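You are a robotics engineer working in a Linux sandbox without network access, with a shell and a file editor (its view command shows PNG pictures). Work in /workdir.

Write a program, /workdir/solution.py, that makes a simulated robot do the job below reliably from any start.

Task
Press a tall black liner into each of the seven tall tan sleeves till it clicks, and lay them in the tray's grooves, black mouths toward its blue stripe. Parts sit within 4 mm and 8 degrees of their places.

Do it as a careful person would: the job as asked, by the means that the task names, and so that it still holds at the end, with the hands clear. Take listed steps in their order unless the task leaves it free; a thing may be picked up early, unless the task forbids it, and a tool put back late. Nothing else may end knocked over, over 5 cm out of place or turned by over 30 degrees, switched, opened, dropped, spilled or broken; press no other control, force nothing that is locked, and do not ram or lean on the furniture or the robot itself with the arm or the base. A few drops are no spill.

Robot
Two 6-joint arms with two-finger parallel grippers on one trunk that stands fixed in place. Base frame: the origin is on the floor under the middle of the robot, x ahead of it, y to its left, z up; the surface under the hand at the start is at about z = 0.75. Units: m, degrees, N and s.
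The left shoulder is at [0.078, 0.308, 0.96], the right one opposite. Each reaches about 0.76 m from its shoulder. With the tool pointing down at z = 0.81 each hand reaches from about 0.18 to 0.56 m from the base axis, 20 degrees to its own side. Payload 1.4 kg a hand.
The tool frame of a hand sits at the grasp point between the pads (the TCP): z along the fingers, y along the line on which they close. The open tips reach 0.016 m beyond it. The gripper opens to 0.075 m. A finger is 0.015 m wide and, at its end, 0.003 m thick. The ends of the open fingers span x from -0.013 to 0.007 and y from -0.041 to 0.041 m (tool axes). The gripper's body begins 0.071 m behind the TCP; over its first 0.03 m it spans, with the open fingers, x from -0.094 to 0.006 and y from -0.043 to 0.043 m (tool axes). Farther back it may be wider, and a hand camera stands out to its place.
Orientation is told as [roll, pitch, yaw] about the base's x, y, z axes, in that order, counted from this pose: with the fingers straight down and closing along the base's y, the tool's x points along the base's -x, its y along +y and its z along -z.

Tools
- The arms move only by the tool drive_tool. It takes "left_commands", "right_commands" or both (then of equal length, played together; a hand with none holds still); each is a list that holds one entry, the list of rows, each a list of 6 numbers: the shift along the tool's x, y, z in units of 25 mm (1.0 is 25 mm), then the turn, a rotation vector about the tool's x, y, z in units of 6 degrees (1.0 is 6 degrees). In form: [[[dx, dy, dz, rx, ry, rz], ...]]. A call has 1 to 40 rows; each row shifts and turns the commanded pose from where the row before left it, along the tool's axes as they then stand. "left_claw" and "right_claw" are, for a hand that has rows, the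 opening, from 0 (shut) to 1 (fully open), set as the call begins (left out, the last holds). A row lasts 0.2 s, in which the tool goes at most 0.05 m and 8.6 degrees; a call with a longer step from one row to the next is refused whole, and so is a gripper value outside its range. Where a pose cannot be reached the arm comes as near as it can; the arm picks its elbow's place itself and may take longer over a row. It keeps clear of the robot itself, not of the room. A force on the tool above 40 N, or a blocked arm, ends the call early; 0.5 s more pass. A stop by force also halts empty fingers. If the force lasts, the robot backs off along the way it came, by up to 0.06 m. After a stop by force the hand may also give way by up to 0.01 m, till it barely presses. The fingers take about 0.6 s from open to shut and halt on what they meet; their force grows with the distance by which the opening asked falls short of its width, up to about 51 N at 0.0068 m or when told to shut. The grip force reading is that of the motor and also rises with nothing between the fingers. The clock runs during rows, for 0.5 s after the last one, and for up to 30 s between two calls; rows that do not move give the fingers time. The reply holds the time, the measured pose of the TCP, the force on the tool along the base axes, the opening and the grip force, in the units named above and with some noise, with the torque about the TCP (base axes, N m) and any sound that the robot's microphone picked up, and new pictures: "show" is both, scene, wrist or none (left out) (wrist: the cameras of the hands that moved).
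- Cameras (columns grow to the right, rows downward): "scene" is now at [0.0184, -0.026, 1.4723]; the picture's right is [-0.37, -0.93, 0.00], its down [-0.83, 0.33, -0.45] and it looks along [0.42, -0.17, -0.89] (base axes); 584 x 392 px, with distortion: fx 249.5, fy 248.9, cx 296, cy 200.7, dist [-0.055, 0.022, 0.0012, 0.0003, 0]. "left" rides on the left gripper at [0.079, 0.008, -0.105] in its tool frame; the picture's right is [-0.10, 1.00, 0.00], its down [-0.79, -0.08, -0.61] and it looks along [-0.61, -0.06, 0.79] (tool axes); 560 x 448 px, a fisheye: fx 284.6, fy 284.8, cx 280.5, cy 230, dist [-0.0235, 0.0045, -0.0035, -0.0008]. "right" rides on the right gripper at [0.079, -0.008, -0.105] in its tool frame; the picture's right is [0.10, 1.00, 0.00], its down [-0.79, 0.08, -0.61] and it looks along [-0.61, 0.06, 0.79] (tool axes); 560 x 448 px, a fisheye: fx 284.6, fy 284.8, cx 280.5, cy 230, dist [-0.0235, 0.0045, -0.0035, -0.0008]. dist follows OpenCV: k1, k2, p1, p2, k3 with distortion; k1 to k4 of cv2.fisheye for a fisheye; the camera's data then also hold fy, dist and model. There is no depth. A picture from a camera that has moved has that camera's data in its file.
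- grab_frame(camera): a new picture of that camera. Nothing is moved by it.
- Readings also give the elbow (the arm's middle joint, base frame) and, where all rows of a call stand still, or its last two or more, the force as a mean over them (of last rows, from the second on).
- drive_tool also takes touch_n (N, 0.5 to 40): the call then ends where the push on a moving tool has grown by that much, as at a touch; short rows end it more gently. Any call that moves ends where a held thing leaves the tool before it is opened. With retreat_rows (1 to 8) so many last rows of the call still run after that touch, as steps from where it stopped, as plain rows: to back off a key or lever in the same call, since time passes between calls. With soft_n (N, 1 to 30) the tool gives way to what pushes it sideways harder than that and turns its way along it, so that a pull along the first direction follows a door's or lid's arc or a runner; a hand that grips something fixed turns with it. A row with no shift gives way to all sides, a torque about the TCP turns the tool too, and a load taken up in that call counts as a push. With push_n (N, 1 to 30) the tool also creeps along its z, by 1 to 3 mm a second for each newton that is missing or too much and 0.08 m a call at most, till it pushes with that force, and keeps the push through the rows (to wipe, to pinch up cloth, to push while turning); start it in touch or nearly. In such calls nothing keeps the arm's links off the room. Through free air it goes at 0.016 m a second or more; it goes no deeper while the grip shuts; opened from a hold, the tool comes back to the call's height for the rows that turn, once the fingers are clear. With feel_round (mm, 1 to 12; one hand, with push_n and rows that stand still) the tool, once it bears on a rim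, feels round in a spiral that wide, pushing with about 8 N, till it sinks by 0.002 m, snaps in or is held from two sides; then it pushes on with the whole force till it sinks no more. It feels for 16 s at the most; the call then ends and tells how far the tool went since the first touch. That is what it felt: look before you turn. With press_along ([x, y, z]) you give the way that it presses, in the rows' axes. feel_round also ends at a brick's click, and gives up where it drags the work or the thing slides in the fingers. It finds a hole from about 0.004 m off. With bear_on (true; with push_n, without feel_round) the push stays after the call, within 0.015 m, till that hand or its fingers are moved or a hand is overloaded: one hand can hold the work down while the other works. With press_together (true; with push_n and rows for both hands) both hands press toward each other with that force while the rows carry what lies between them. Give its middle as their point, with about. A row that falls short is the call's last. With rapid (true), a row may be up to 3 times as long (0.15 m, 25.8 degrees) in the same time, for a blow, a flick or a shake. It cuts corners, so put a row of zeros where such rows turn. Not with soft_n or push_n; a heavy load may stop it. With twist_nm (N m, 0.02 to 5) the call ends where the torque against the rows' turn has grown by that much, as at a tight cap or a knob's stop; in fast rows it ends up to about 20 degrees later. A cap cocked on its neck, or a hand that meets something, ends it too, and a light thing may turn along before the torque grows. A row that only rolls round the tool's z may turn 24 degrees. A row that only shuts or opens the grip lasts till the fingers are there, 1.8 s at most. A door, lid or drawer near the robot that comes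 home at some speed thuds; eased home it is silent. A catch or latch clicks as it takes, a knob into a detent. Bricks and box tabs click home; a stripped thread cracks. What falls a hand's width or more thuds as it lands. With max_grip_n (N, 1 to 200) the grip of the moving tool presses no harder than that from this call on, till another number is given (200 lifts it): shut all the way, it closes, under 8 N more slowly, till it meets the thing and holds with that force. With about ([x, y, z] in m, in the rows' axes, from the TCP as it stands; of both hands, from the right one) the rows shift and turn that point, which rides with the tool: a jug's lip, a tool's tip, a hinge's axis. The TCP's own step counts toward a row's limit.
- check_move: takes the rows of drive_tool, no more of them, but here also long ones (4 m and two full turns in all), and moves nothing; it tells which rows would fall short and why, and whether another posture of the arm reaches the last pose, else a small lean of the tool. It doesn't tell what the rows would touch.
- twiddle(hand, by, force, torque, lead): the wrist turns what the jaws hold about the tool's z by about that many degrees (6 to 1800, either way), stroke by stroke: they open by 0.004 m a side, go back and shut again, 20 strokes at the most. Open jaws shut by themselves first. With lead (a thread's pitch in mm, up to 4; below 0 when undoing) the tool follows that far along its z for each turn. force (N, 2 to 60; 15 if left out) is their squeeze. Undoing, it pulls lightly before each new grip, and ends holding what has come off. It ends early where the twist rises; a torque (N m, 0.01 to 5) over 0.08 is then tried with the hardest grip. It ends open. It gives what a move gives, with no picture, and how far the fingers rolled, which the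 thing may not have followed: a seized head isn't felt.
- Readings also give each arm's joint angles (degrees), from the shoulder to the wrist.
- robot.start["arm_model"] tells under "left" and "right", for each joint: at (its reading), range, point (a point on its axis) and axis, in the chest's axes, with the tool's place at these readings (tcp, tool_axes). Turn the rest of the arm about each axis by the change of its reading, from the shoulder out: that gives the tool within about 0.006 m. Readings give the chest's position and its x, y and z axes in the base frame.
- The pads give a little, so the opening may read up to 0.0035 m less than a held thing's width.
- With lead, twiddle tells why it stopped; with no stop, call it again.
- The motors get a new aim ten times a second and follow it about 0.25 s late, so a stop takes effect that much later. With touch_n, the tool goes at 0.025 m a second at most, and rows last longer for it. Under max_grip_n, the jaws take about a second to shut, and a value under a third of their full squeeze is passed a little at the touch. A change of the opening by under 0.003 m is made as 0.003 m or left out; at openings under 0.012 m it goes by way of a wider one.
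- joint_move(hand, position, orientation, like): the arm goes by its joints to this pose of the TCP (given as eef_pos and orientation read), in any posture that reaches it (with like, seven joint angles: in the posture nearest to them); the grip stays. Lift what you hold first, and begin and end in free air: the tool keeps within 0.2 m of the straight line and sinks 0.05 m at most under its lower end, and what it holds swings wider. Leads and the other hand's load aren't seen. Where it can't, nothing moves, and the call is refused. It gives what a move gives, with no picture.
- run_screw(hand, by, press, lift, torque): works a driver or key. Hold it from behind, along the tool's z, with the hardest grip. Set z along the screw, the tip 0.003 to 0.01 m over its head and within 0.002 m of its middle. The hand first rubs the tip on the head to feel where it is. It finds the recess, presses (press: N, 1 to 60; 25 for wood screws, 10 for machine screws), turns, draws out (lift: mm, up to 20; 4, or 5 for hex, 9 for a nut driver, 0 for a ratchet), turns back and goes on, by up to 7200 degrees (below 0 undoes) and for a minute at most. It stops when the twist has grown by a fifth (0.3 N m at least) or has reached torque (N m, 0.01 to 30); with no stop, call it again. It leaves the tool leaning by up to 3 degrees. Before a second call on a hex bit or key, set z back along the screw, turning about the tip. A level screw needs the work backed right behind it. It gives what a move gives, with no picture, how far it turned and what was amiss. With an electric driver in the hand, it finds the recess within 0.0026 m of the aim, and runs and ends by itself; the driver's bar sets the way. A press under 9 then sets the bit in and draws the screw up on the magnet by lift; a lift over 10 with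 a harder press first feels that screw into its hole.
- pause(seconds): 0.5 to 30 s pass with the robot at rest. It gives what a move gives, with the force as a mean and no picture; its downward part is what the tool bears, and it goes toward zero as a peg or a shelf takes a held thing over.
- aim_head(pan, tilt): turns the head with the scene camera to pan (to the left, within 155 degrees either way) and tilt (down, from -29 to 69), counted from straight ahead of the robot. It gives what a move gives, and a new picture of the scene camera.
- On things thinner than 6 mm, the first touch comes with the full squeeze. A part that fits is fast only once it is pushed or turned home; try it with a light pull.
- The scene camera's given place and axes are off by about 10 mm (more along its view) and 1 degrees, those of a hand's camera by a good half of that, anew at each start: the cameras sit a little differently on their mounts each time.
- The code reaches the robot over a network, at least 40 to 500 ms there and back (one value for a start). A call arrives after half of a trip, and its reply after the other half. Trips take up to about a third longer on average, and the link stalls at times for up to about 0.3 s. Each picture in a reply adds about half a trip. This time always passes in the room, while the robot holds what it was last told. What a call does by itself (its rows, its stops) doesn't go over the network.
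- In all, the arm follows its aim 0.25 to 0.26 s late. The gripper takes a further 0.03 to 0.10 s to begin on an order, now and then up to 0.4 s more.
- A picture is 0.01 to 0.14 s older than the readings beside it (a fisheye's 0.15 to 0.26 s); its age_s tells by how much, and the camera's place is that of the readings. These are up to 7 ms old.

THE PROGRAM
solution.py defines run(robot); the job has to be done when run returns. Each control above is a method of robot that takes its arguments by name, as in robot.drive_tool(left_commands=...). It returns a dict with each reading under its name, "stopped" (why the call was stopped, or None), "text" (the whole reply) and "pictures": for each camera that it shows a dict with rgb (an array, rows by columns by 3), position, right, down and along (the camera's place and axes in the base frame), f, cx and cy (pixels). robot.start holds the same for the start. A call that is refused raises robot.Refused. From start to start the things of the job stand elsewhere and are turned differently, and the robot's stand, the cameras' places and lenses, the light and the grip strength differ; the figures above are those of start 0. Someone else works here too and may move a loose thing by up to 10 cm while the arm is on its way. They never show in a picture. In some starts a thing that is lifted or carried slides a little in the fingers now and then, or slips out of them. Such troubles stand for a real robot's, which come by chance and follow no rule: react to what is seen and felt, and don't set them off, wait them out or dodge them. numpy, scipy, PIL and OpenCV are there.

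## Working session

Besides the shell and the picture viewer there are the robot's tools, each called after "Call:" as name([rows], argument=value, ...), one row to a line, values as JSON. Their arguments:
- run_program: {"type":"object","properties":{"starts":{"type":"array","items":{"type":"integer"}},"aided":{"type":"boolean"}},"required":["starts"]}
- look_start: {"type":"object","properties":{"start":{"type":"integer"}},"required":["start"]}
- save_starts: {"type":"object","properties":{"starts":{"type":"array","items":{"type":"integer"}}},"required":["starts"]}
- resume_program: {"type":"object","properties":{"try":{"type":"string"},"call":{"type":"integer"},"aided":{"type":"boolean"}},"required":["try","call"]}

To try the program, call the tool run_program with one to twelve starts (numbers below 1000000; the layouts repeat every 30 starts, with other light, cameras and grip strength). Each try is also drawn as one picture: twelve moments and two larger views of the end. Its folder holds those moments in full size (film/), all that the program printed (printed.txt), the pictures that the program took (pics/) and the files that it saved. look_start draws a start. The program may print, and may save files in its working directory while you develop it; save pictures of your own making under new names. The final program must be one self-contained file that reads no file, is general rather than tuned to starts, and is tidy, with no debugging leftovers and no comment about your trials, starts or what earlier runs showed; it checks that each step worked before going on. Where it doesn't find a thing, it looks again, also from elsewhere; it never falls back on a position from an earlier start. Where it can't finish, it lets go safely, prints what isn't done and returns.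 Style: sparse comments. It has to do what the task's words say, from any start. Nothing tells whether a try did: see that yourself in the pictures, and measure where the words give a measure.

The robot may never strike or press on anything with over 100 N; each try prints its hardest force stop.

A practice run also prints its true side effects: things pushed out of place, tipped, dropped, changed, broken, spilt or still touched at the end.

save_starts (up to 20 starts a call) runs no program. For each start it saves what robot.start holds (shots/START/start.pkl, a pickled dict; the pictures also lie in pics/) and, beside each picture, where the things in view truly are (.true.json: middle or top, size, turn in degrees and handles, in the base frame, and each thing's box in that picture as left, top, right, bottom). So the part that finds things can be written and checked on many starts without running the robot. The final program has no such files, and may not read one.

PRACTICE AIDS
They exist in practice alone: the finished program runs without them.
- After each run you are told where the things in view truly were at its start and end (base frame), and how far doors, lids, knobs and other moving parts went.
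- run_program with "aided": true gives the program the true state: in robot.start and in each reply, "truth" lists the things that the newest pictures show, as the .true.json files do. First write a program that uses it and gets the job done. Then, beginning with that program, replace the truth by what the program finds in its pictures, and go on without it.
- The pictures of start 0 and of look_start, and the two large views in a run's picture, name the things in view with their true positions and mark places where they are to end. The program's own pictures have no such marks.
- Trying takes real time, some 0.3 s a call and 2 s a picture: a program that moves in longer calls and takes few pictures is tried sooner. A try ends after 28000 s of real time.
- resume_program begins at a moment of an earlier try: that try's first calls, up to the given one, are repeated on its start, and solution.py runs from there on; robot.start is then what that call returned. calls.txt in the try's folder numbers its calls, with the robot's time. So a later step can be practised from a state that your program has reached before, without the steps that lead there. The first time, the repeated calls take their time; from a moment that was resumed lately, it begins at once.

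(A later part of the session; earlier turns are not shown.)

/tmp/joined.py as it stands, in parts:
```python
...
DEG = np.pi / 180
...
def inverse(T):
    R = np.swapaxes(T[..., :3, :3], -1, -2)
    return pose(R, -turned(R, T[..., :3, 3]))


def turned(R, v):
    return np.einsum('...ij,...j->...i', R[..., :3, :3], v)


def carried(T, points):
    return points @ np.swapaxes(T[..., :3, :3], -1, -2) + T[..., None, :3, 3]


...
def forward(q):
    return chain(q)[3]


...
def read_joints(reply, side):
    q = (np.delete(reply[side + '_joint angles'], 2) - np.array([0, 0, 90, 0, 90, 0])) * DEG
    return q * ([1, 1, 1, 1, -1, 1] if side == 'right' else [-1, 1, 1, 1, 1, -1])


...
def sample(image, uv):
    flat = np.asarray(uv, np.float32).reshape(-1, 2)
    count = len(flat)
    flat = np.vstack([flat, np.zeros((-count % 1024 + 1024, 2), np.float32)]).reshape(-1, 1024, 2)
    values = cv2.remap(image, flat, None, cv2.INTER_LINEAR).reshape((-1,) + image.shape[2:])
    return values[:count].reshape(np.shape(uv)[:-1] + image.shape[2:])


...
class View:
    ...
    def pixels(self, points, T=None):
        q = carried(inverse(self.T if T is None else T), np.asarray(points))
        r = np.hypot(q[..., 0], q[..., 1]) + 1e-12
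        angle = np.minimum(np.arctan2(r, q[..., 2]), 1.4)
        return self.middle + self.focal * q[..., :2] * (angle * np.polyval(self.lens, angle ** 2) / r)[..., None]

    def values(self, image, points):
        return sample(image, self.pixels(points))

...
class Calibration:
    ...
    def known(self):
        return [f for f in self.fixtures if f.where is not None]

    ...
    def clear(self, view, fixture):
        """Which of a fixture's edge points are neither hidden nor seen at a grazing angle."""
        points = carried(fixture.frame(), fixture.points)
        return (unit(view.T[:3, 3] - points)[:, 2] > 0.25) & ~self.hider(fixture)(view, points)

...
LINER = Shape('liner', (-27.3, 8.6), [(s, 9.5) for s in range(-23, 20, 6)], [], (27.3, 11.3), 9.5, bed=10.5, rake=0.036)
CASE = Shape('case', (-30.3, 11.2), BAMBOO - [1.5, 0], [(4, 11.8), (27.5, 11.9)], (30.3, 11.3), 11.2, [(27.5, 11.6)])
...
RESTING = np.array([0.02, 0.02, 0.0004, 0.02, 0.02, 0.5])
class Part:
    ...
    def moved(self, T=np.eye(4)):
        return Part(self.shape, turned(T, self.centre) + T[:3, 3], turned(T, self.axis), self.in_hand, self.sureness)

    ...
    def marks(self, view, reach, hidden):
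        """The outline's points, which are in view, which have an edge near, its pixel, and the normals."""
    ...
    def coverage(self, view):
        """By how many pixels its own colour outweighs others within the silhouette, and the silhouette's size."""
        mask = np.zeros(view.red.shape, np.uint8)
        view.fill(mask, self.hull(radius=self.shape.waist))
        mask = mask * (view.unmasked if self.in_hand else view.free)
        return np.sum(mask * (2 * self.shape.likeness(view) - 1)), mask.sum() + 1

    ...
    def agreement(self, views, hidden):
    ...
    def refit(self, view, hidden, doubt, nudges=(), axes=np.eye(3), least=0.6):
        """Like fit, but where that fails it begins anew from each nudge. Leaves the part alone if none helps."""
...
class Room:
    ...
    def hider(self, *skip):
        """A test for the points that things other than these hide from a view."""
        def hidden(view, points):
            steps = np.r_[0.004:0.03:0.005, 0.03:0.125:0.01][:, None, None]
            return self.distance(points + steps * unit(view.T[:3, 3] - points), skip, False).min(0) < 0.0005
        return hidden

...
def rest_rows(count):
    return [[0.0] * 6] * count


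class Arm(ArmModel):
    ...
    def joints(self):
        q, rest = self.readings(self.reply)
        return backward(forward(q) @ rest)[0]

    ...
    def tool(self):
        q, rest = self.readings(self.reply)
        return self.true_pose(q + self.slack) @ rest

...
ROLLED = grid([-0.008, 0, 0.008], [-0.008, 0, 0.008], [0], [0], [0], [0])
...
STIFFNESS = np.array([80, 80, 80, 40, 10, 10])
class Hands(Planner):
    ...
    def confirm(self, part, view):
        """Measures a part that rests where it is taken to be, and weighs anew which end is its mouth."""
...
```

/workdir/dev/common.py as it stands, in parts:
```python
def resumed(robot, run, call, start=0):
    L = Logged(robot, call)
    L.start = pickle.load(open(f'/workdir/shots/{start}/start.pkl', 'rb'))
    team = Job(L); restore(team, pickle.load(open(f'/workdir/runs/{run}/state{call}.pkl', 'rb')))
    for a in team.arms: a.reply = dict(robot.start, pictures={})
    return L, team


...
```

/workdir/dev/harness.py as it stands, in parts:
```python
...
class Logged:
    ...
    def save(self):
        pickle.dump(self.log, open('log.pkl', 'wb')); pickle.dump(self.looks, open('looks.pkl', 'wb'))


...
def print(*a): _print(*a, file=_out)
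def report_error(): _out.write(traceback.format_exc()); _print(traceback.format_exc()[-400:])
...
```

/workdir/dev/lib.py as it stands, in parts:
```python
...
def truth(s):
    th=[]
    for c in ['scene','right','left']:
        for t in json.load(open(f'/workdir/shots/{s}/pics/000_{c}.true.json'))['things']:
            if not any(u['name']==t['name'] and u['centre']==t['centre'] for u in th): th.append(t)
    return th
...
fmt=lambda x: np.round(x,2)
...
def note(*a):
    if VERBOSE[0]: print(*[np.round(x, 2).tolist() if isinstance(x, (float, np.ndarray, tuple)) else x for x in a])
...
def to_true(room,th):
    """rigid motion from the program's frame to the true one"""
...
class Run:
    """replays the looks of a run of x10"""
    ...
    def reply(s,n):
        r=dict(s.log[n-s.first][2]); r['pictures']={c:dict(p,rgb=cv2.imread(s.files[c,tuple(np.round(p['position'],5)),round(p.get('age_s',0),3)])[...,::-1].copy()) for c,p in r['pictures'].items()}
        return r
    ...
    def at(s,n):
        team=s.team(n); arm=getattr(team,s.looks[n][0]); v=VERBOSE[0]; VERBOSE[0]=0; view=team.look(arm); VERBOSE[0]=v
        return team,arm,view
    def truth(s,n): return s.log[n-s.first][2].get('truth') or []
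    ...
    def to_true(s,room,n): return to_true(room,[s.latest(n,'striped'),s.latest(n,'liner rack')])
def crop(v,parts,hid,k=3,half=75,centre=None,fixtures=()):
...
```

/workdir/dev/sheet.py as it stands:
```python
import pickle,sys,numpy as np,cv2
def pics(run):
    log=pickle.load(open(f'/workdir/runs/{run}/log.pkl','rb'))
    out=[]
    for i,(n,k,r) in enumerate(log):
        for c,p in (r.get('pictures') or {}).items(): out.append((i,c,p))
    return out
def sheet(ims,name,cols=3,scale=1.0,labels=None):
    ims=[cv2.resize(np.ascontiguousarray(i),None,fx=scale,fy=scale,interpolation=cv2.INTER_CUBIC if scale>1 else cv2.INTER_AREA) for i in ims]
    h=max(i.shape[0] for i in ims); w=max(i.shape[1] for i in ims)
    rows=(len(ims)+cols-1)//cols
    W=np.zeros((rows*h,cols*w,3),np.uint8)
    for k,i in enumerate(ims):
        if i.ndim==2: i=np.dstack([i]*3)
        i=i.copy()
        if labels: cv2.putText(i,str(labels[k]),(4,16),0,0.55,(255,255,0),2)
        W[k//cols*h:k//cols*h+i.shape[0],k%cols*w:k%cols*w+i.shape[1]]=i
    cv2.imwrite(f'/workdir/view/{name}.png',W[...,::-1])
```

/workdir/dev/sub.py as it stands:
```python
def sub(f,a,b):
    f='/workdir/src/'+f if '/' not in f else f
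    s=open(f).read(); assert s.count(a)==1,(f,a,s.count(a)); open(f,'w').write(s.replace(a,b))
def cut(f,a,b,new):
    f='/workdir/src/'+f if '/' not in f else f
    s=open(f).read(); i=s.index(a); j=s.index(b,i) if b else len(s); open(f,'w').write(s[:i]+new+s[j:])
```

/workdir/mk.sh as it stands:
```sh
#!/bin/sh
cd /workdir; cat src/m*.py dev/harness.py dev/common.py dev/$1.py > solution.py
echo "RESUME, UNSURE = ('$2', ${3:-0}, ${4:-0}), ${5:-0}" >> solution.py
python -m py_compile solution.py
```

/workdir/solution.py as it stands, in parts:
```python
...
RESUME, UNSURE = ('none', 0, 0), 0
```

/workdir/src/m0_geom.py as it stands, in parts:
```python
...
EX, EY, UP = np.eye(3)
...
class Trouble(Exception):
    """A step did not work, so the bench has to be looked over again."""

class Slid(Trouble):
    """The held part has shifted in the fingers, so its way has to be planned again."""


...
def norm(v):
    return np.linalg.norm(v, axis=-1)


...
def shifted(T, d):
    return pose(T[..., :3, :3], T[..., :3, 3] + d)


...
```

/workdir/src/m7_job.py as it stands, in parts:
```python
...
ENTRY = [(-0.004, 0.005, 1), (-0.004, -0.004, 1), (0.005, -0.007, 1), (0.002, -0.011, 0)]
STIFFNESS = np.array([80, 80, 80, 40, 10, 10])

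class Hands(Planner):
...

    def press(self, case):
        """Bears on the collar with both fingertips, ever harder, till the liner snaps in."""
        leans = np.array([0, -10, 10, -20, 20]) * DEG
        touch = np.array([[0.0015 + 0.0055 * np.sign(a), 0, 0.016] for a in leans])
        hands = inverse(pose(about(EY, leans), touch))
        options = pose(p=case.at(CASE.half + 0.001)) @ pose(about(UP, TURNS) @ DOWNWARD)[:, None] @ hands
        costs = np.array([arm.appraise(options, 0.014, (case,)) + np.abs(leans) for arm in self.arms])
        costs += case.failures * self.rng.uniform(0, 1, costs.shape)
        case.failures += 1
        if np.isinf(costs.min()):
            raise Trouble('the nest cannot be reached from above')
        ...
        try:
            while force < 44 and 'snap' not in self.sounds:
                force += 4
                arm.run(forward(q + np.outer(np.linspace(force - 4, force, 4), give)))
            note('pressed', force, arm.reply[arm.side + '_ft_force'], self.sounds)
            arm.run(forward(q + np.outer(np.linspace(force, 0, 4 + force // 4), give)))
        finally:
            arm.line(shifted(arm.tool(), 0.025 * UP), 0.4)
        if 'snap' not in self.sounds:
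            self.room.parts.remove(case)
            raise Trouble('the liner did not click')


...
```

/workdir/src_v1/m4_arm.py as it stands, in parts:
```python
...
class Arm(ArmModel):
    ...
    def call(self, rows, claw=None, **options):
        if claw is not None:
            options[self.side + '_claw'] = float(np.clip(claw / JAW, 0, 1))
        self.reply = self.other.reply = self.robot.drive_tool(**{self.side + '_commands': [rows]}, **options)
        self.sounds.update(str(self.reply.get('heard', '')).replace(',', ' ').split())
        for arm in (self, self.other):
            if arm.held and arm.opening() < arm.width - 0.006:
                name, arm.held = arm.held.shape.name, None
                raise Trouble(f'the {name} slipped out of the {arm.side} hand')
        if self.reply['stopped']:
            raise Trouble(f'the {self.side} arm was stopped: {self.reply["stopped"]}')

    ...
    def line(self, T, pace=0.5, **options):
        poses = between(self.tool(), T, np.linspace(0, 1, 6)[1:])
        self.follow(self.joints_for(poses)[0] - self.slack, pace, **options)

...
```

```bash
cd /workdir/dev; python - <<'E'
from lib import *
for s,ns in((6,range(346,355)),(10,range(213,221))):
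    log=pickle.load(open(f'/workdir/runs/027_start{s}/log.pkl','rb'))
    for n in ns:
        name,k,r=log[n]; side='left' if 'left_commands' in k else 'right'
        rows=np.array(k[side+'_commands'][0])
        print(s,n,read_joints(r,side)/DEG,r[side+'_orientation'],r[side+'_ft_force'],r[side+'_moment'],rows.sum(0)*[25,25,25,6,6,6])
    print(log[ns[-1]][2]['stopped'])
E
ls ../runs/027_start6/film
```

```text
6 346 [-41.7  60.5 -38.9  59.9  18.1 109.6] [2.3, 19.8, -149.6] [-2.9, 2.5, 1.8] [-0.04, -0.02, -0.02] [-2.99  0.46  3.98  0.07 -0.33  0.05]
6 347 [-41.8  60.7 -38.9  59.7  17.8 109.3] [2.5, 19.5, -149.3] [2.7, -3.7, 7.2] [0.04, 0.11, -0.02] [-14.14  -6.39  17.78   1.68  -2.82   0.74]
6 348 [-41.8  60.6 -38.5  59.3  17.6 109.4] [2.5, 19.4, -149.4] [1.9, -1.8, 9.9] [0.02, 0.1, -0.04] [-13.55  -6.58  17.92   1.71  -2.83   0.65]
6 349 [-41.8  60.6 -38.2  59.   17.5 109.4] [2.6, 19.3, -149.4] [1.5, -1.5, 13.7] [0.07, 0.09, 0.03] [-12.95  -6.75  18.03   1.73  -2.83   0.55]
6 350 [-41.9  60.4 -37.6  58.5  17.4 109.2] [2.7, 19.2, -149.4] [-5.5, 4.6, 17.7] [0.0, 0.09, 0.0] [-12.35  -6.91  18.12   1.75  -2.84   0.46]
6 351 [-41.9  60.8 -38.   58.7  17.3 109.2] [2.6, 19.1, -149.4] [-1.2, 1.6, 21.1] [0.15, 0.17, 0.03] [-11.75  -7.07  18.18   1.77  -2.84   0.36]
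6 352 [-41.9  61.3 -38.5  59.4  17.2 109. ] [2.0, 18.7, -149.4] [-4.2, 3.7, 24.0] [0.11, 0.08, -0.03] [-11.14  -7.22  18.21   1.78  -2.85   0.27]
6 353 [-41.9  61.9 -38.1  59.2  17.  109. ] [1.3, 18.3, -149.6] [-2.9, 1.3, 27.0] [0.19, -0.02, 0.02] [-10.53  -7.36  18.23   1.79  -2.85   0.17]
6 354 [-42.   60.7 -38.3  58.8  19.7 108.9] [2.3, 21.4, -149.0] [-1.1, 1.3, 2.9] [-0.01, 0.0, 0.05] [  83.31   45.91 -129.37  -12.21   19.86   -3.2 ]
stopped in row 1 (left hand): the arm was blocked (hand on something outside); the commanded pose is now the measured one
10 213 [ 28.1  56.9 -37.7  48.6   2.5   0.5] [2.7, -22.2, 27.5] [7.3, 4.1, 2.4] [0.0, 0.02, -0.06] [ 5.27  0.32  9.92 -0.01  0.59 -0.52]
10 214 [ 28.3  57.  -37.6  48.5   2.4   0.5] [2.6, -22.0, 27.7] [1.7, 1.0, 6.1] [-0.05, 0.04, 0.01] [14.6  -1.27 13.8   0.2   2.64  0.06]
10 215 [ 28.1  57.2 -37.6  49.1   2.5   0.4] [2.6, -21.4, 27.7] [0.8, -0.3, 10.9] [-0.07, 0.02, -0.04] [14.43 -1.22 13.8   0.2   2.64  0.05]
10 216 [ 28.1  56.9 -36.8  48.3   2.4   0.4] [2.6, -21.6, 27.7] [3.8, 2.7, 15.1] [-0.07, 0.12, -0.07] [14.25 -1.16 13.79  0.2   2.64  0.04]
10 217 [ 28.1  57.  -36.8  48.3   2.4   0.2] [2.5, -21.5, 27.8] [-3.7, -1.0, 18.1] [-0.09, 0.06, -0.04] [14.07 -1.1  13.78  0.19  2.64  0.03]
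10 218 [ 28.1  57.1 -36.7  48.1   2.3   0.3] [2.5, -21.5, 27.8] [-1.6, 0.3, 23.5] [-0.1, 0.05, 0.02] [13.89 -1.04 13.77  0.19  2.64  0.03]
10 219 [ 28.3  57.3 -36.5  48.1   2.3   0.3] [2.4, -21.1, 28.0] [-5.8, -2.7, 25.3] [-0.05, 0.03, 0.02] [13.72 -0.99 13.76  0.19  2.64  0.02]
10 220 [ 28.2  56.4 -36.2  47.7   2.5   0.4] [2.6, -22.1, 27.8] [-1.9, -0.7, 4.2] [-0.05, -0.04, -0.03] [13.54 -0.93 13.74  0.19  2.64  0.01]
stopped in row 3 (right hand): the arm was blocked (hand on something outside); the commanded pose is now the measured one
00_0s.png
01_54s.png
02_122s.png
03_181s.png
04_268s.png
05_421s.png
06_592s.png
07_901s.png
08_1060s.png
09_1237s.png
10_1529s.png
11_1700s.png
```

```bash
cd /workdir/dev; grep -m1 -B6 "pressed" ../runs/027_start6/out.txt | cut -c1-200; cat > x11.py <<'E'


def run(robot):
    L, team = resumed(robot, *RESUME)
    try:
        arm = min(team.arms, key=lambda a: a.tool()[2, 3])
        q = arm.joints()
        tips = carried(forward(q + 1e-6 * np.vstack([np.zeros(6), np.eye(6)])), np.array([[0.0015, 0, 0.016]]))[:, 0]
        give = -(tips[1:] - tips[0])[:, 2] / 1e-6 / STIFFNESS
        print(arm.side, q / DEG, give / DEG)
        def tell(*a):
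            r = arm.reply; print(*a, r[arm.side + '_ft_force'], r[arm.side + '_eef_pos'], r.get('heard'), (r['stopped'] or '')[:60], r['clock'])
        def ramp(a, b, n, **k):
            try: arm.run(forward(q + np.outer(np.linspace(a, b, n + 1), give)), **k)
            except Trouble: tell(b); return False
            tell(b); return True
        def call(rows, **k):
            try: arm.call(rows, **k)
            except (Trouble, robot.Refused) as e: print(str(e)[:100])
            tell(k)
        print('slow'); ramp(0, 20, 8)
        for f in range(20, 38):
            if not ramp(f, f + 1, 1): break
        else: ramp(38, 0, 12)
        call(rest_rows(2))
        print('push'); ramp(0, 20, 8)
        call(rest_rows(10), push_n=26); call(rest_rows(2))
        call(rest_rows(15), push_n=30); call(rest_rows(15), push_n=30); call(rest_rows(2))
    except Exception:
        report_error()
    L.save()
E
ls ../runs/027_start6/state*.pkl | head -40 | xargs -n1 basename | tr '\n' ' '
```

```text
[62] confirmed case [0.58, 0.93] [-0.07, -0.19, -0.38] 0.6666667
      truth  liner [0.53, 0.009, 0.793] tilt 0 yaw -151.0
--- step at call 62 clock 245.3 cpu 14
[63] look left {0: 69, 1: 127, 2: 25} [-0.23, -0.02, -0.02, 0.02, -0.03, -0.06] 
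[63] confirmed case [0.58, 0.86] [-0.42, -0.17, 0.67] 0.6666667
[68] down [-1.04, -0.22, -2.63]
[75] pressed 28 [-3.2, 0.7, 27.6] {'snap'}
state102.pkl state114.pkl state122.pkl state132.pkl state147.pkl state154.pkl state163.pkl state170.pkl state178.pkl state185.pkl state197.pkl state205.pkl state215.pkl state227.pkl state23.pkl state234.pkl state244.pkl state253.pkl state267.pkl state276.pkl state30.pkl state311.pkl state320.pkl state330.pkl state340.pkl state364.pkl state374.pkl state383.pkl state393.pkl state407.pkl state415.pkl state42.pkl state423.pkl state431.pkl state441.pkl state457.pkl state465.pkl state476.pkl state485.pkl state498.pkl 
```

```bash
cd /workdir; cp runs/027_start6/state62.pkl runs/027_start6/state68.pkl; ./mk.sh x11 027_start6 68 6; rm -f /tmp/x; echo ok
```

```text
ok
```

Call:
resume_program(try="027_start6", call=68, aided=true)

```text
start 6: the program ran to its end; ended at 294 s after 27 calls; force stops 0; side effects: tall sleeve is still touched; picture: runs/028_start6/film.png
truly, at the start (base frame, m): striped grooved tray middle [0.347, 0.013, 0.756], turned -86.0 degrees; tall tan sleeve middle [0.609, 0.286, 0.783], turned -94.0 degrees; tall tan sleeve middle [0.608, 0.231, 0.783], turned -94.0 degrees; tall tan sleeve middle [0.601, 0.178, 0.783], turned -94.0 degrees; tall tan sleeve middle [0.6, 0.124, 0.783], turned -94.0 degrees; tall tan sleeve middle [0.522, 0.13, 0.783], turned -94.0 degrees; tall tan sleeve middle [0.536, 0.273, 0.766], turned -85.0 degrees; tall tan sleeve middle [0.532, 0.208, 0.766], turned -100.0 degrees; tall black liner middle [0.353, -0.202, 0.761], turned 74.0 degrees; tall black liner middle [0.534, -0.341, 0.761], turned -161.0 degrees; tall black liner middle [0.451,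 -0.11, 0.761], turned 81.0 degrees; tall black liner middle [0.65, -0.007, 0.761], turned -166.0 degrees; tall black liner middle [0.445, 0.001, 0.761], turned -92.0 degrees; tall black liner middle [0.426, -0.192, 0.761], turned -174.0 degrees; tall black liner middle [0.651, -0.141, 0.761], turned 76.0 degrees; liner rack middle [0.54, -0.175, 0.758], turned -90.0 degrees
truly, at the end (base frame, m): striped grooved tray middle [0.347, 0.013, 0.756], turned -86.0 degrees; tall tan sleeve middle [0.609, 0.286, 0.783], turned -94.0 degrees; tall tan sleeve middle [0.608, 0.231, 0.783], turned -94.0 degrees; tall tan sleeve middle [0.601, 0.178, 0.783], turned -94.0 degrees; tall tan sleeve middle [0.6, 0.124, 0.783], turned -94.0 degrees; tall tan sleeve middle [0.53, 0.013, 0.788], turned 144.0 degrees; tall tan sleeve middle [0.536, 0.273, 0.766], turned -85.0 degrees; tall tan sleeve middle [0.532, 0.208, 0.766], turned -100.0 degrees; tall black liner middle [0.353, -0.202, 0.761], turned 74.0 degrees; tall black liner middle [0.534, -0.341, 0.761], turned -161.0 degrees; tall black liner middle [0.451, -0.11, 0.761], turned 81.0 degrees; tall black liner middle [0.664, -0.011, 0.76], turned 113.0 degrees; tall black liner middle [0.53, 0.014, 0.793], turned -141.0 degrees; tall black liner middle [0.426, -0.192, 0.761], turned -174.0 degrees; tall black liner middle [0.651, -0.141, 0.761], turned 76.0 degrees; liner rack middle [0.54, -0.175, 0.758], turned -90.0 degrees
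```

```bash
cd /workdir; cat runs/028_start6/out.txt | cut -c1-200
```

```text
left [-41.81  60.42 -38.76  59.84  18.19 109.53] [-0.    0.38  0.21  0.07 -0.55 -0.01]
slow
20 [-3.4, 2.4, 21.9] [0.5248, 0.0007, 0.8334] None  257.0
21 [-0.4, -2.1, 22.1] [0.5244, 0.0018, 0.8318] None  258.0
22 [-1.8, 1.0, 23.8] [0.5241, 0.0018, 0.8313] None  259.0
23 [-4.6, 3.5, 25.3] [0.5234, 0.0013, 0.8307] None  260.1
24 [-0.6, -0.4, 25.2] [0.5235, 0.0017, 0.8299] snap  261.0
25 [-4.3, 2.9, 25.5] [0.5226, 0.001, 0.8289] None  262.1
26 [0.4, -1.5, 27.0] [0.5234, 0.0012, 0.8291] None  263.2
27 [-4.5, 1.9, 26.3] [0.5221, 0.0026, 0.8247] None  264.2
28 [-4.3, 3.1, 27.7] [0.5216, 0.0029, 0.8229] None  265.3
29 [-7.4, 7.6, 3.1] [0.527, 0.0031, 0.8383] None  266.8
30 [2.5, -2.8, 3.7] [0.5273, 0.0029, 0.8385] None  267.8
31 [-7.1, 5.6, 5.1] [0.5271, 0.0031, 0.8375] None  268.8
32 [-3.5, 2.2, 6.0] [0.5272, 0.0031, 0.8372] None  269.8
33 [-3.0, 0.8, 8.2] [0.5275, 0.0031, 0.837] None  270.8
34 [-4.7, 1.6, 7.8] [0.5274, 0.0032, 0.8366] None  271.7
35 [-2.2, -0.1, 10.8] [0.5274, 0.003, 0.8364] None  272.7
36 [0.3, -1.3, 9.6] [0.5273, 0.0029, 0.8364] None  273.7
37 [-1.6, 0.1, 11.6] [0.5274, 0.003, 0.836] None  274.7
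38 [-1.8, -0.5, 13.2] [0.5273, 0.0029, 0.8353] None  275.7
0 [-4.9, 7.2, -1.5] [0.5469, -0.012, 0.9747] None  279.0
{} [-0.4, 0.8, -1.1] [0.5467, -0.0122, 0.9758] None  280.2
push
20 [2.0, -2.0, 0.3] [0.5341, -0.0071, 0.8711] None  282.7
{'push_n': 26} [-2.9, 3.0, 2.8] [0.5641, -0.0029, 0.8325] None  285.4
{} [-2.0, 0.9, 4.4] [0.5641, -0.0029, 0.8326] None  286.6
{'push_n': 30} [-1.5, -2.1, 6.9] [0.6012, -0.0055, 0.778] None  290.4
{'push_n': 30} [-4.7, -3.3, 16.8] [0.6234, -0.0113, 0.7691] None  293.0
{} [-5.0, -2.6, 15.7] [0.6234, -0.0115, 0.7694] None  294.2
```

```bash
cd /workdir; python - <<'E'
import pickle
log=pickle.load(open('runs/028_start6/log.pkl','rb'))
print(log[10][2]['text'][:900])
E
cd dev; python - <<'E'
from sub import *
cut('/workdir/dev/x11.py',"        print('slow')","    except Exception",'''        print('push'); ramp(0, 24, 8)
        for f in (24, 27, 30, 30, 30):
            call(rest_rows(6), push_n=f)
            if arm.reply[arm.side + '_eef_pos'][2] < 0.815: break
        call(rest_rows(2)); call(rest_rows(4))
''')
E
cd ..; ./mk.sh x11 027_start6 68 6
```

```text
clock: 266.8
left_eef_pos: [0.527, 0.0031, 0.8383]
left_orientation: [2.5, 20.5, -149.1]
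left_ft_force: [-7.4, 7.6, 3.1]
left_moment: [0.0, 0.0, -0.03]
left_opening: 0.0156
left_gripper_force: 0.3
left_joint angles: [42.1, 60.3, 0.0, 52.4, 58.6, 108.8, -108.9]
left_elbow: [0.2449, 0.1329, 1.0909]
right_eef_pos: [0.2642, -0.3995, 1.0539]
right_orientation: [-0.2, -16.2, -25.3]
right_ft_force: [0.6, -0.2, -0.5]
right_moment: [0.03, 0.0, -0.02]
right_opening: 0.055
right_gripper_force: 0.1
right_joint angles: [-25.8, -12.5, 0.0, 98.0, 78.3, 90.0, -0.5]
right_elbow: [0.0262, -0.2839, 1.218]
left joints allow a turn about the tool's z of: [0.0, -40.0]
chest position: [-0.0001, 0.0, 0.96]
chest axes: [[1.0, 0.0, 0.0001], [0.0, 1.0, 0.0], [-0.0001, 0.0, 1.0]]
head pan, tilt: [-2.0, 59.2]
```

Call:
resume_program(try="027_start6", call=68, aided=true)

```text
start 6: the program ran to its end; ended at 270 s after 8 calls; force stops 0; side effects: tall liner is still touched; picture: runs/029_start6/film.png
truly, at the start (base frame, m): striped grooved tray middle [0.347, 0.013, 0.756], turned -86.0 degrees; tall tan sleeve middle [0.609, 0.286, 0.783], turned -94.0 degrees; tall tan sleeve middle [0.608, 0.231, 0.783], turned -94.0 degrees; tall tan sleeve middle [0.601, 0.178, 0.783], turned -94.0 degrees; tall tan sleeve middle [0.6, 0.124, 0.783], turned -94.0 degrees; tall tan sleeve middle [0.522, 0.13, 0.783], turned -94.0 degrees; tall tan sleeve middle [0.536, 0.273, 0.766], turned -85.0 degrees; tall tan sleeve middle [0.532, 0.208, 0.766], turned -100.0 degrees; tall black liner middle [0.353, -0.202, 0.761], turned 74.0 degrees; tall black liner middle [0.534, -0.341, 0.761], turned -161.0 degrees; tall black liner middle [0.451, -0.11, 0.761], turned 81.0 degrees; tall black liner middle [0.65, -0.007, 0.761], turned -166.0 degrees; tall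 black liner middle [0.445, 0.001, 0.761], turned -92.0 degrees; tall black liner middle [0.426, -0.192, 0.761], turned -174.0 degrees; tall black liner middle [0.651, -0.141, 0.761], turned 76.0 degrees; liner rack middle [0.54, -0.175, 0.758], turned -90.0 degrees
truly, at the end (base frame, m): striped grooved tray middle [0.347, 0.013, 0.756], turned -86.0 degrees; tall tan sleeve middle [0.609, 0.286, 0.783], turned -94.0 degrees; tall tan sleeve middle [0.608, 0.231, 0.783], turned -94.0 degrees; tall tan sleeve middle [0.601, 0.178, 0.783], turned -94.0 degrees; tall tan sleeve middle [0.6, 0.124, 0.783], turned -94.0 degrees; tall tan sleeve middle [0.535, 0.011, 0.789], turned 127.0 degrees; tall tan sleeve middle [0.536, 0.273, 0.766], turned -85.0 degrees; tall tan sleeve middle [0.532, 0.208, 0.766], turned -100.0 degrees; tall black liner middle [0.353, -0.202, 0.761], turned 74.0 degrees; tall black liner middle [0.534, -0.341, 0.761], turned -161.0 degrees; tall black liner middle [0.451, -0.11, 0.761], turned 81.0 degrees; tall black liner middle [0.65, -0.007, 0.761], turned -166.0 degrees; tall black liner middle [0.536, 0.012, 0.793], turned -160.0 degrees; tall black liner middle [0.426, -0.192, 0.761], turned -174.0 degrees; tall black liner middle [0.651, -0.141, 0.761], turned 76.0 degrees; liner rack middle [0.54, -0.175, 0.758], turned -90.0 degrees
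```

```bash
cd /workdir; cat runs/029_start6/out.txt | cut -c1-200
```

```text
left [-41.81  60.42 -38.76  59.84  18.19 109.53] [-0.    0.38  0.21  0.07 -0.55 -0.01]
push
24 [-2.0, 1.1, 24.4] [0.5228, 0.0017, 0.8297] snap  257.0
{'push_n': 24} [-1.7, 0.0, 24.1] [0.5233, 0.0017, 0.8296] None  259.0
{'push_n': 27} [-1.2, 0.2, 27.4] [0.5239, 0.0016, 0.8294] None  260.9
{'push_n': 30} [-0.8, -2.1, 29.6] [0.5235, 0.0024, 0.825] None  262.9
the left arm was stopped: stopped in row 5 (left hand): the arm was blocked (hand on something outsi
{'push_n': 30} [-2.7, 1.3, 3.6] [0.5274, 0.0042, 0.8389] None stopped in row 5 (left hand): the arm was blocked (hand on s 264.7
{'push_n': 30} [-6.8, 2.5, 10.3] [0.5379, 0.0054, 0.8376] None  266.6
{} [-2.6, 0.2, 10.0] [0.5397, 0.0061, 0.8377] None  267.8
{} [-4.6, 2.3, 10.2] [0.5415, 0.0068, 0.8375] None  269.4
```

```bash
cd /workdir/dev; cat > _e.py <<'E'
from sub import *
cut('m7_job.py',"        q = arm.joints()\n        tips =","        if 'snap' not in self.sounds:\n            self.room","""        try:
            self.bear_down(arm, touch[k])
        except Stopped as stop:
            print(stop)
        arm.line(shifted(arm.tool(), 0.025 * UP), 0.4)
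""")
sub('m7_job.py','''    def press(self, case):
        """Bears on the collar with both fingertips, ever harder, till the liner snaps in."""
''','''    def bear_down(self, arm, point):
        """Winds the soft joints up so that this point of the tool pushes straight down, ever harder till the click."""
        q, force, felt = arm.joints(), 0, 0
        tips = carried(forward(q + 1e-6 * np.vstack([np.zeros(6), np.eye(6)])), point[None])[:, 0]
        give = -(tips[1:] - tips[0])[:, 2] / 1e-6 / STIFFNESS
        for harder in PUSHES:
            arm.run(forward(q + np.outer(np.linspace(force, harder, 4), give)))
            force, before, felt = harder, felt, arm.reply[arm.side + '_ft_force'][2]
            if felt < before - 14:
                raise Stopped(f'the {arm.side} arm gave up its push')
            if 'snap' in self.sounds:
                break
        note('pressed', force, arm.reply[arm.side + '_ft_force'], self.sounds)
        arm.run(forward(q + np.outer(np.linspace(force, 0, 4 + force // 4), give)))

    def press(self, case):
        """Presses the liner home with both fingertips on its collar."""
''')
sub('m7_job.py',"STIFFNESS = np","PUSHES = [4, 8, 12, 16, 20, 22, 24, 25, 26, 27, 28, 30, 32, 34, 36]\nSTIFFNESS = np")
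sub('m0_geom.py','''class Slid(Trouble):''','''class Stopped(Trouble):
    """The robot has cut a move short."""


class Slid(Trouble):''')
sub('m4_arm.py',"raise Trouble(f'the {self.side} arm was stopped","raise Stopped(f'the {self.side} arm was stopped")
E
python _e.py; cat > m1.py <<'E'
# things that moved while no hand was near them
from lib import *
for d in sorted(glob.glob(f'/workdir/runs/{sys.argv[1]}*')):
    log=pickle.load(open(d+'/log.pkl','rb')); known=[]; out=[]; path=[]
    for n,(name,k,r) in enumerate(log):
        hands=np.array([r[s+'_eef_pos'] for s in('left','right')]); path.append(hands)
        for t in (r.get('truth') or []) if r['pictures'] else []:
            c=np.array(t['centre']); same=[u for u in known if u[0]==t['name'] and norm(u[1]-c)<.004]
            if same: same[0][1]=c; continue
            known.append([t['name'],c])
            near=norm(np.array(path[-40:])-c).min()
            if n>24 and near>.06 and any(u[0]==t['name'] for u in known[:-1]): out.append(f"{n} {t['name'][-12:]} {c} t{t['tilt']} hand {near:.2f}")
    print(d[-10:],len(out),*out[:8],sep='\n    ')
E
python m1.py 02[67]
```

```text
026_start0
    9
    491 grooved tray [ 0.24 -0.14  0.76] t0 hand 0.13
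    491 l tan sleeve [ 0.24 -0.05  0.77] t83 hand 0.19
    491 l tan sleeve [ 0.24 -0.    0.77] t90 hand 0.20
    491 l tan sleeve [ 0.24 -0.14  0.77] t90 hand 0.13
    491  black liner [ 0.23 -0.05  0.77] t83 hand 0.19
    491  black liner [ 0.23 -0.    0.77] t90 hand 0.20
    491  black liner [ 0.23 -0.14  0.77] t90 hand 0.13
    720 l tan sleeve [ 0.23 -0.27  0.77] t90 hand 0.09
026_start1
    3
    455 l tan sleeve [0.28 0.09 0.77] t90 hand 0.17
    455  black liner [0.27 0.09 0.77] t90 hand 0.17
    455  black liner [ 0.29 -0.18  0.77] t90 hand 0.09
026_start2
    3
    353 l tan sleeve [0.27 0.11 0.77] t90 hand 0.18
    353 l tan sleeve [0.28 0.2  0.77] t90 hand 0.26
    353  black liner [0.27 0.2  0.77] t90 hand 0.26
026_start3
    0
026_start4
    0
026_start5
    0
026_start7
    0
026_start8
    2
    532 l tan sleeve [ 0.26 -0.21  0.77] t90 hand 0.23
    532  black liner [ 0.25 -0.21  0.77] t90 hand 0.23
27_start10
    1
    602 l tan sleeve [ 0.35 -0.08  0.77] t90 hand 0.14
27_start11
    0
27_start12
    2
    695 l tan sleeve [ 0.34 -0.22  0.77] t90 hand 0.07
    695  black liner [ 0.33 -0.22  0.77] t90 hand 0.07
27_start13
    0
27_start14
    0
27_start15
    2
    420 l tan sleeve [ 0.27 -0.18  0.77] t90 hand 0.12
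    420  black liner [ 0.27 -0.18  0.77] t90 hand 0.13
27_start16
    0
27_start17
    0
27_start18
    1
    695 l tan sleeve [ 0.26 -0.07  0.77] t90 hand 0.17
027_start6
    1
    178  black liner [ 0.35 -0.12  0.77] t90 hand 0.21
027_start7
    0
027_start9
    0
```

```bash
cd /workdir/dev; cat > m1.py <<'E'
# things that are no longer where they were at the start, at their next sighting
from lib import *
for d in sorted(glob.glob(f'/workdir/runs/{sys.argv[1]}*')):
    log=pickle.load(open(d+'/log.pkl','rb')); first=log[0][2].get('truth') or []; out=[]; seen=[]; path=[]
    for n,(name,k,r) in enumerate(log):
        path.append([r[s+'_eef_pos'] for s in('left','right')])
        for t in (r.get('truth') or []) if r['pictures'] else []:
            c=np.array(t['centre'])
            if any(u['name']==t['name'] and norm(c-u['centre'])<.0085 for u in first+seen): continue
            seen.append(t); near=norm(np.array(path[-12:])-c).min()
            if near>.05 and (any(u['name']==t['name'] for u in first+seen[:-1])) and 'hose' not in t['name'] and not(abs(c[2]-.766)<.001 and n>100): out.append(f"{n} {t['name'][-12:]} {t['centre']} t{t['tilt']} hand {near:.2f}")
    print(d[-10:],len(out),*out[:6],sep=' | ')
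E
python m1.py 02[67] | cut -c1-400
```

```text
026_start0 | 1 | 61  black liner [0.43, -0.09, 0.793] t0 hand 0.05
026_start1 | 0
026_start2 | 0
026_start3 | 2 | 55  black liner [0.479, -0.141, 0.793] t0 hand 0.05 | 476  black liner [0.36, -0.487, 0.762] t90 hand 0.05
026_start4 | 0
026_start5 | 3 | 60  black liner [0.43, 0.01, 0.793] t0 hand 0.06 | 295 l tan sleeve [0.551, -0.338, 0.762] t90 hand 0.05 | 295  black liner [0.552, -0.343, 0.762] t90 hand 0.05
026_start7 | 0
026_start8 | 1 | 58  black liner [0.43, -0.04, 0.793] t0 hand 0.05
27_start10 | 0
27_start11 | 0
27_start12 | 0
27_start13 | 1 | 57  black liner [0.53, -0.09, 0.793] t0 hand 0.05
27_start14 | 1 | 60  black liner [0.48, -0.04, 0.793] t0 hand 0.06
27_start15 | 1 | 60  black liner [0.48, -0.04, 0.793] t0 hand 0.05
27_start16 | 6 | 117 l tan sleeve [0.342, -0.095, 0.77] t99 hand 0.05 | 117  black liner [0.337, -0.095, 0.769] t99 hand 0.05 | 264 l tan sleeve [0.344, -0.011, 0.77] t99 hand 0.05 | 264  black liner [0.339, -0.01, 0.769] t99 hand 0.05 | 507 l tan sleeve [0.341, -0.052, 0.77] t99 hand 0.05 | 507  black liner [0.337, -0.052, 0.769] t99 hand 0.05
27_start17 | 0
27_start18 | 0
027_start6 | 1 | 62  black liner [0.53, 0.009, 0.793] t0 hand 0.05
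027_start7 | 1 | 67  black liner [0.381, 0.01, 0.793] t0 hand 0.05
027_start9 | 0
```

```bash
cd /workdir/dev; cat > h5.py <<'E'
# the true seat of the held part through each carry; prints carries in which it changes
from lib import *
from multiprocessing import Pool
import os
def one(name):
    R=Run(name); carry=[]; out=[]
    def close():
        if carry:
            A=np.array(carry); d=np.abs(A[:,1:]-A[0,1:]).max(0)
            if d[:3].max()>3.5 or d[3]>3 or abs(A[0,4])>4: out.append(f'{name[4:]} {shape} '+' '.join(f'{int(a[0])}:{np.round(a[1:]).astype(int).tolist()}' for a in A))
        carry.clear()
    for n,(side,d) in sorted(R.looks.items()):
        h=d['arms'][side=='left'][3]
        if not h:
            if not any(a[3] for a in d['arms']): close()
            continue
        team,arm,v=R.at(n); T=R.to_true(team.room,n)
        if not carry: held=arm.held.moved()
        p=held.moved(v.tool).moved(T); c=p.centre-(p.shape is CASE)*.0015*p.axis; shape=p.shape.name
        t=min([t for t in R.truth(n) if ('liner' if p.shape is LINER else 'sleeve') in t['name'] and 'tall' in t['name']],key=lambda t:norm(c-t['centre']),default=None)
        if t is None or norm(c-t['centre'])>.04: continue
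        carry.append([n,*turned(inverse(T@v.tool),t['centre']-c)*1e3,min(t['tilt'],180-t['tilt'])-np.degrees(np.arccos(abs(p.axis[2])))])
    return out
if __name__=='__main__':
    names=[os.path.basename(d) for d in sorted(glob.glob(f'/workdir/runs/{sys.argv[1]}*')) if os.path.getsize(d+'/looks.pkl')>1000]
    for r in Pool(2).map(one,names): print(*r,sep='\n')
E
time OMP_NUM_THREADS=1 python h5.py 027 | grep . | cut -c1-220
```

```text
start10 case 238:[-3, 0, 2, -10] 240:[-3, 0, 3, -9] 241:[-3, 0, 2, -10]
start11 sleeve 456:[2, -1, -1, 1] 458:[-1, 0, 2, -3] 459:[-1, 0, 3, -2]
start11 sleeve 540:[2, 0, -3, 1] 542:[0, 0, 1, -3] 543:[0, 0, 1, -3]
start12 sleeve 293:[-6, 4, -2, 0] 294:[0, -13, -8, 0] 305:[-1, 0, -1, 0] 306:[-1, 0, 0, 0]
start13 case 595:[0, 0, 1, 0] 596:[4, -3, 0, -1] 597:[3, -2, 1, 0]
start13 case 611:[-2, 2, 0, 1] 613:[0, -1, 0, -1] 614:[1, -1, 0, -1]
start13 sleeve 629:[3, -4, -2, 0] 630:[0, 0, -1, 1] 631:[0, -1, 0, 0]
start14 sleeve 473:[3, -1, -1, 1] 475:[-1, 0, -1, -1] 476:[-1, 0, -2, -1]
start15 case 201:[-1, 1, 3, 2] 203:[1, -3, 1, 0] 204:[1, -2, 2, 0]
start15 sleeve 533:[0, -3, 2, 1] 534:[0, 0, 3, 0] 535:[0, 0, 3, 0]
start15 sleeve 634:[2, 0, -1, 2] 636:[1, 0, 0, -1] 637:[2, 0, -1, -1]
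start17 case 445:[1, 1, 2, 4] 447:[1, -2, 1, 1] 449:[1, 1, 2, 1] 450:[1, 1, 2, 0]
start17 case 654:[0, 0, 1, 2] 655:[1, 0, 0, -1] 656:[0, 1, 1, -2]
start18 liner 48:[2, 1, 0, -1] 50:[-2, 0, 0, 0] 51:[-2, 1, 0, 0]
start18 case 82:[-1, 1, 0, 0] 84:[-1, -4, 0, -1] 85:[-2, -4, -1, -1]
start7 case 88:[0, 1, -1, 0] 90:[0, -3, 1, -1] 91:[0, -3, 1, -1]
start7 liner 143:[1, 0, 0, 0] 144:[-3, 0, 1, 1] 145:[-3, 0, 1, 1]
start7 case 599:[0, 0, 0, 2] 600:[-1, 0, 0, -2] 601:[0, -1, 1, -2]
start9 liner 644:[6, -8, -4, -1] 645:[-2, -1, 1, 0] 646:[-1, -1, 0, 0]
real	0m48.649s
user	1m27.360s
sys	0m1.098s
```

```bash
cd /workdir/dev; cat > k4.py <<'E'
# the looks at which a confirmation failed
from lib import *
import re
ims=[];L=[]
for d in sorted(glob.glob(f'/workdir/runs/{sys.argv[1]}*')):
    ns=[int(m) for m in re.findall(r'\[(\d+)\] not confirmed',open(d+'/out.txt').read())]
    if ns: R=Run(d.split('/')[-1])
    for n in ns:
        team,arm,v=R.at(n); room=team.room; p=min(room.parts,key=lambda p:norm(p.centre[:2]-v.tool[:2,3])); q=p.moved(R.to_true(room,n))
        t=min([t for t in R.truth(n) if 'tall' in t['name']],key=lambda t:norm(q.centre-t['centre'])); hid=room.hider(p); c=p.coverage(v)
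        now=team.confirm(p.moved(),v) if 0 else p.moved().refit(v,hid,RESTING,ROLLED)
        print(d[-7:],n,p.shape.name,fmt(p.agreement([v],hid)),fmt(c[0]/c[1]),fmt((q.centre-t['centre'])*1e3),t['tilt'],'marks',sum(int(m[0].sum()) for m in v.marks.values()),now)
        ims.append(crop(v,[p],hid,2,75,None,room.fixtures)); L.append(f'{d[-2:]}:{n}')
sheet(ims,'a',5,1,L)
E
OMP_NUM_THREADS=1 python k4.py 027
```

```text
start12 112 liner [1.   0.36] 0.99 [ 0.11  0.2  -0.42] 88 marks 201 False
start12 122 liner [1.   0.53] 1.0 [-0.19 -0.23  0.46] 88 marks 193 False
start12 132 liner [1.   0.36] 0.99 [-0.11  0.02 -0.58] 88 marks 200 False
start12 142 liner [1.   0.39] 0.98 [ 0.05  0.25 -0.44] 88 marks 201 False
start12 213 liner [1.   0.53] 0.99 [-0.26  0.31  0.58] 88 marks 87 False
start12 223 liner [1.  0.5] 0.99 [-0.19 -0.12  0.24] 88 marks 186 False
start12 332 liner [1.   0.11] 0.96 [ 3.04  1.09 -0.5 ] 88 marks 31 False
start12 407 liner [1.   0.46] 0.96 [ 0.41  0.14 -0.73] 88 marks 152 False
start12 417 liner [1.  0.3] 1.0 [-0.11 -0.91 -0.48] 88 marks 72 False
start12 440 liner [1.   0.03] 0.86 [-2.93  0.87 -0.5 ] 88 marks 68 False
start12 526 liner [1.   0.23] 1.0 [-0.18 -0.96 -0.59] 88 marks 61 False
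start12 620 liner [1.   0.13] 1.0 [-0.67 -0.86 -0.59] 88 marks 86 False
start12 634 liner [1.   0.47] 1.0 [ 1.11 -0.74  0.5 ] 88 marks 163 False
start17 588 liner [1. 0.] -0.77 [-17.54   3.34  -0.5 ] 88 marks 106 False
_start7 735 case [0.17 1.  ] 0.03 [-1.88 -1.   -0.5 ] 90 marks 139 False
_start9 706 case [1.   0.06] -0.61 [  3.29 -19.12  -0.5 ] 90 marks 0 False
```

View /workdir/view/a.png

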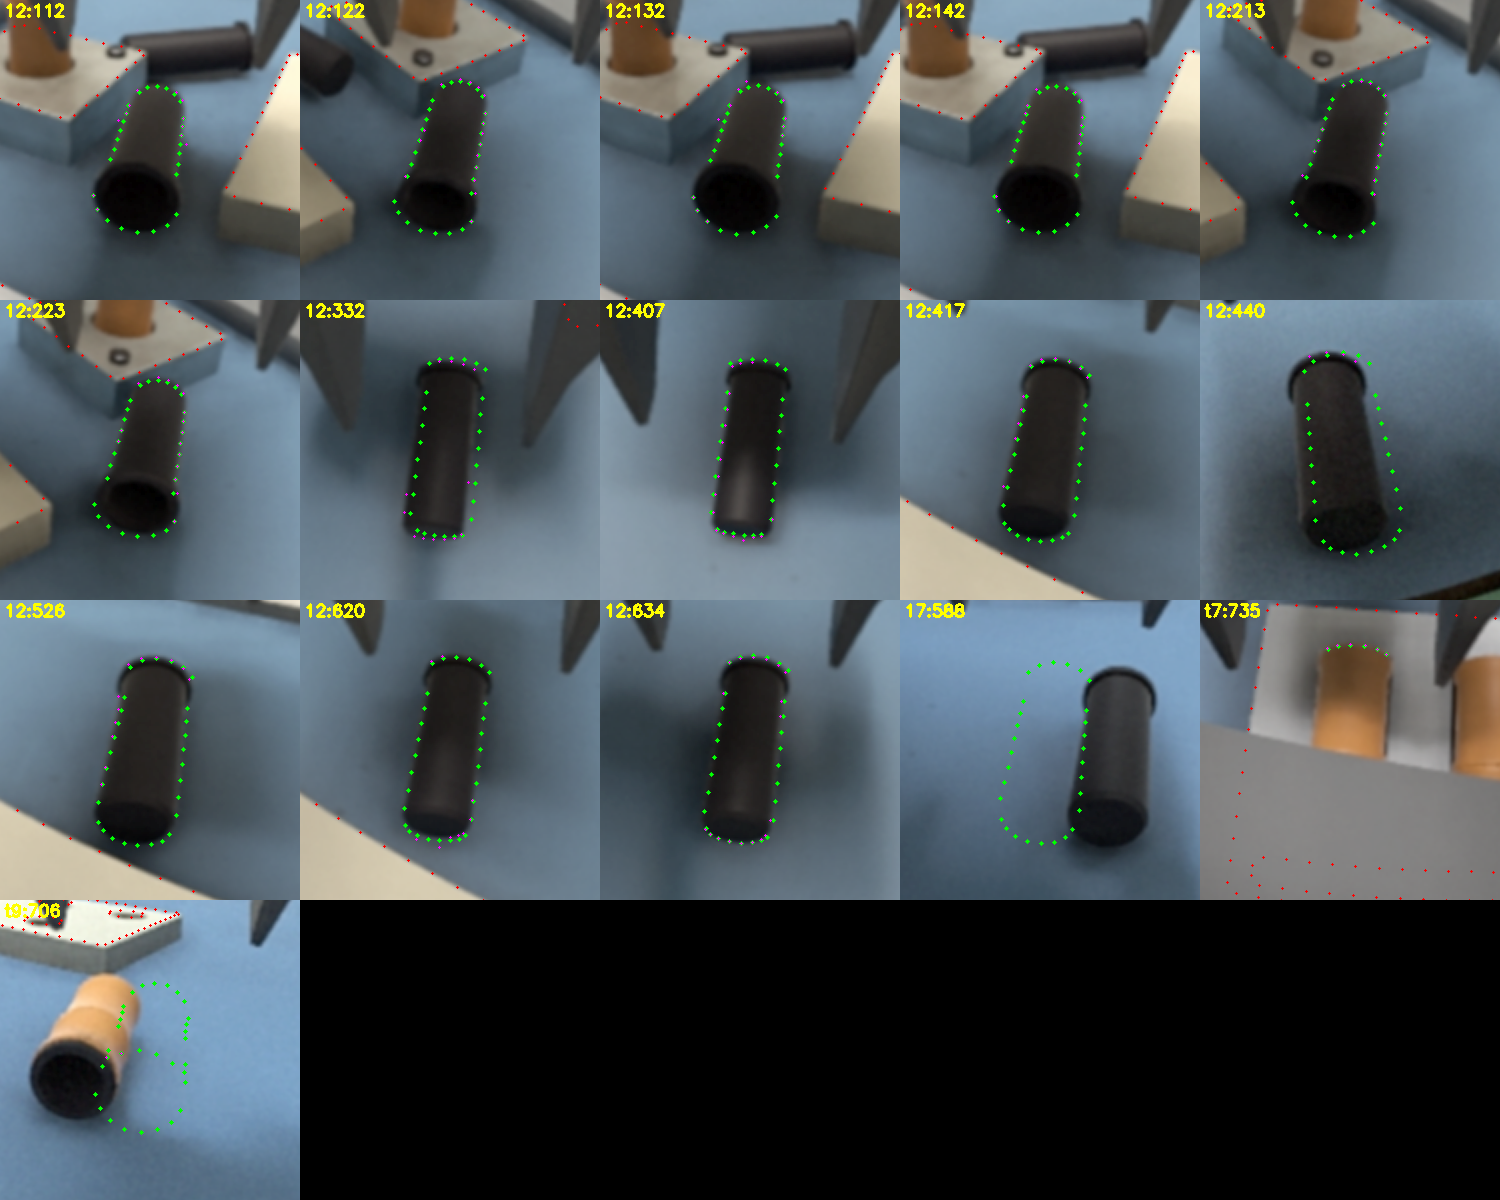

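```bash
cd /workdir/dev; python - <<'E'
from lib import *
for name,n in (('027_start12',417),('027_start12',112),('027_start12',440),('026_start2',134)):
    R=Run(name); team,arm,v=R.at(n); room=team.room; p=min(room.parts,key=lambda p:norm(p.centre[:2]-v.T[:2,3]) if n==134 else norm(p.centre[:2]-v.tool[:2,3]))
    pts,seen,found,pix,nor=p.marks(v,3,room.hider(p)); at=v.pixels(pts); print(n,'level',np.median(v.light[v.free>0]))
    for k in (3,11,len(pts)-3):
        line=at[k]+np.arange(-8,9,2)[:,None]*nor[k]
        print(found[k],*sample(v.rgb,line).round().astype(int).tolist(),sample(v.black,line).round(1))
E
```

```text
417 level 156.99236
False [20, 17, 16] [19, 18, 16] [19, 18, 17] [22, 21, 19] [30, 30, 30] [47, 52, 57] [56, 67, 76] [58, 70, 80] [58, 71, 81] [1.  1.  1.  1.  1.  1.  0.9 0.8 0.7]
False [21, 19, 19] [23, 21, 20] [28, 27, 26] [37, 38, 38] [33, 37, 40] [32, 38, 41] [35, 42, 45] [39, 46, 50] [41, 48, 53] [1. 1. 1. 1. 1. 1. 1. 1. 1.]
True [23, 21, 20] [26, 24, 22] [25, 24, 21] [13, 13, 11] [28, 33, 37] [65, 81, 93] [76, 96, 112] [77, 97, 114] [78, 99, 116] [1.  1.  1.  1.  1.  0.4 0.  0.  0. ]
112 level 176.70454
True [36, 33, 30] [37, 34, 31] [41, 38, 35] [50, 49, 45] [57, 60, 61] [59, 69, 76] [68, 83, 94] [74, 91, 105] [75, 93, 108] [1.  1.  1.  1.  1.  1.  0.7 0.4 0.3]
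False [34, 31, 27] [37, 34, 30] [42, 38, 33] [51, 47, 42] [57, 56, 54] [40, 45, 48] [32, 39, 45] [31, 39, 46] [36, 48, 55] [1.  1.  1.  1.  1.  1.  1.  0.8 0.6]
False [4, 3, 4] [4, 3, 4] [5, 4, 4] [6, 5, 6] [15, 17, 19] [22, 26, 29] [26, 30, 33] [28, 33, 37] [31, 37, 42] [1. 1. 1. 1. 1. 1. 1. 1. 1.]
440 level 108.97217
False [19, 17, 16] [21, 19, 17] [23, 21, 19] [22, 19, 17] [24, 22, 21] [24, 22, 20] [30, 28, 26] [40, 40, 39] [41, 45, 48] [1. 1. 1. 1. 1. 1. 1. 1. 1.]
False [25, 28, 29] [42, 49, 55] [45, 55, 63] [44, 56, 63] [46, 56, 64] [46, 56, 64] [48, 58, 67] [47, 59, 67] [50, 60, 71] [1.  0.8 0.5 0.5 0.5 0.5 0.4 0.3 0.3]
False [34, 31, 30] [33, 30, 27] [33, 30, 27] [31, 29, 28] [28, 26, 26] [12, 10, 11] [20, 22, 27] [68, 80, 93] [92, 113, 132] [1. 1. 1. 1. 1. 1. 1. 0. 0.]
134 level 116.177155
False [20, 19, 17] [24, 23, 22] [32, 31, 30] [41, 42, 41] [36, 41, 44] [31, 39, 45] [33, 42, 48] [36, 46, 52] [38, 48, 55] [1.  1.  1.  1.  1.  0.9 0.8 0.9 0.8]
False [10, 9, 9] [10, 9, 8] [9, 8, 8] [10, 10, 10] [18, 19, 19] [15, 17, 17] [5, 7, 9] [6, 9, 11] [11, 15, 17] [1. 1. 1. 1. 1. 1. 1. 1. 1.]
False [6, 6, 7] [5, 5, 5] [6, 5, 6] [7, 7, 7] [19, 21, 23] [34, 40, 44] [36, 46, 53] [41, 52, 60] [46, 59, 67] [1.  1.  1.  1.  1.  1.  0.8 0.6 0.4]
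```

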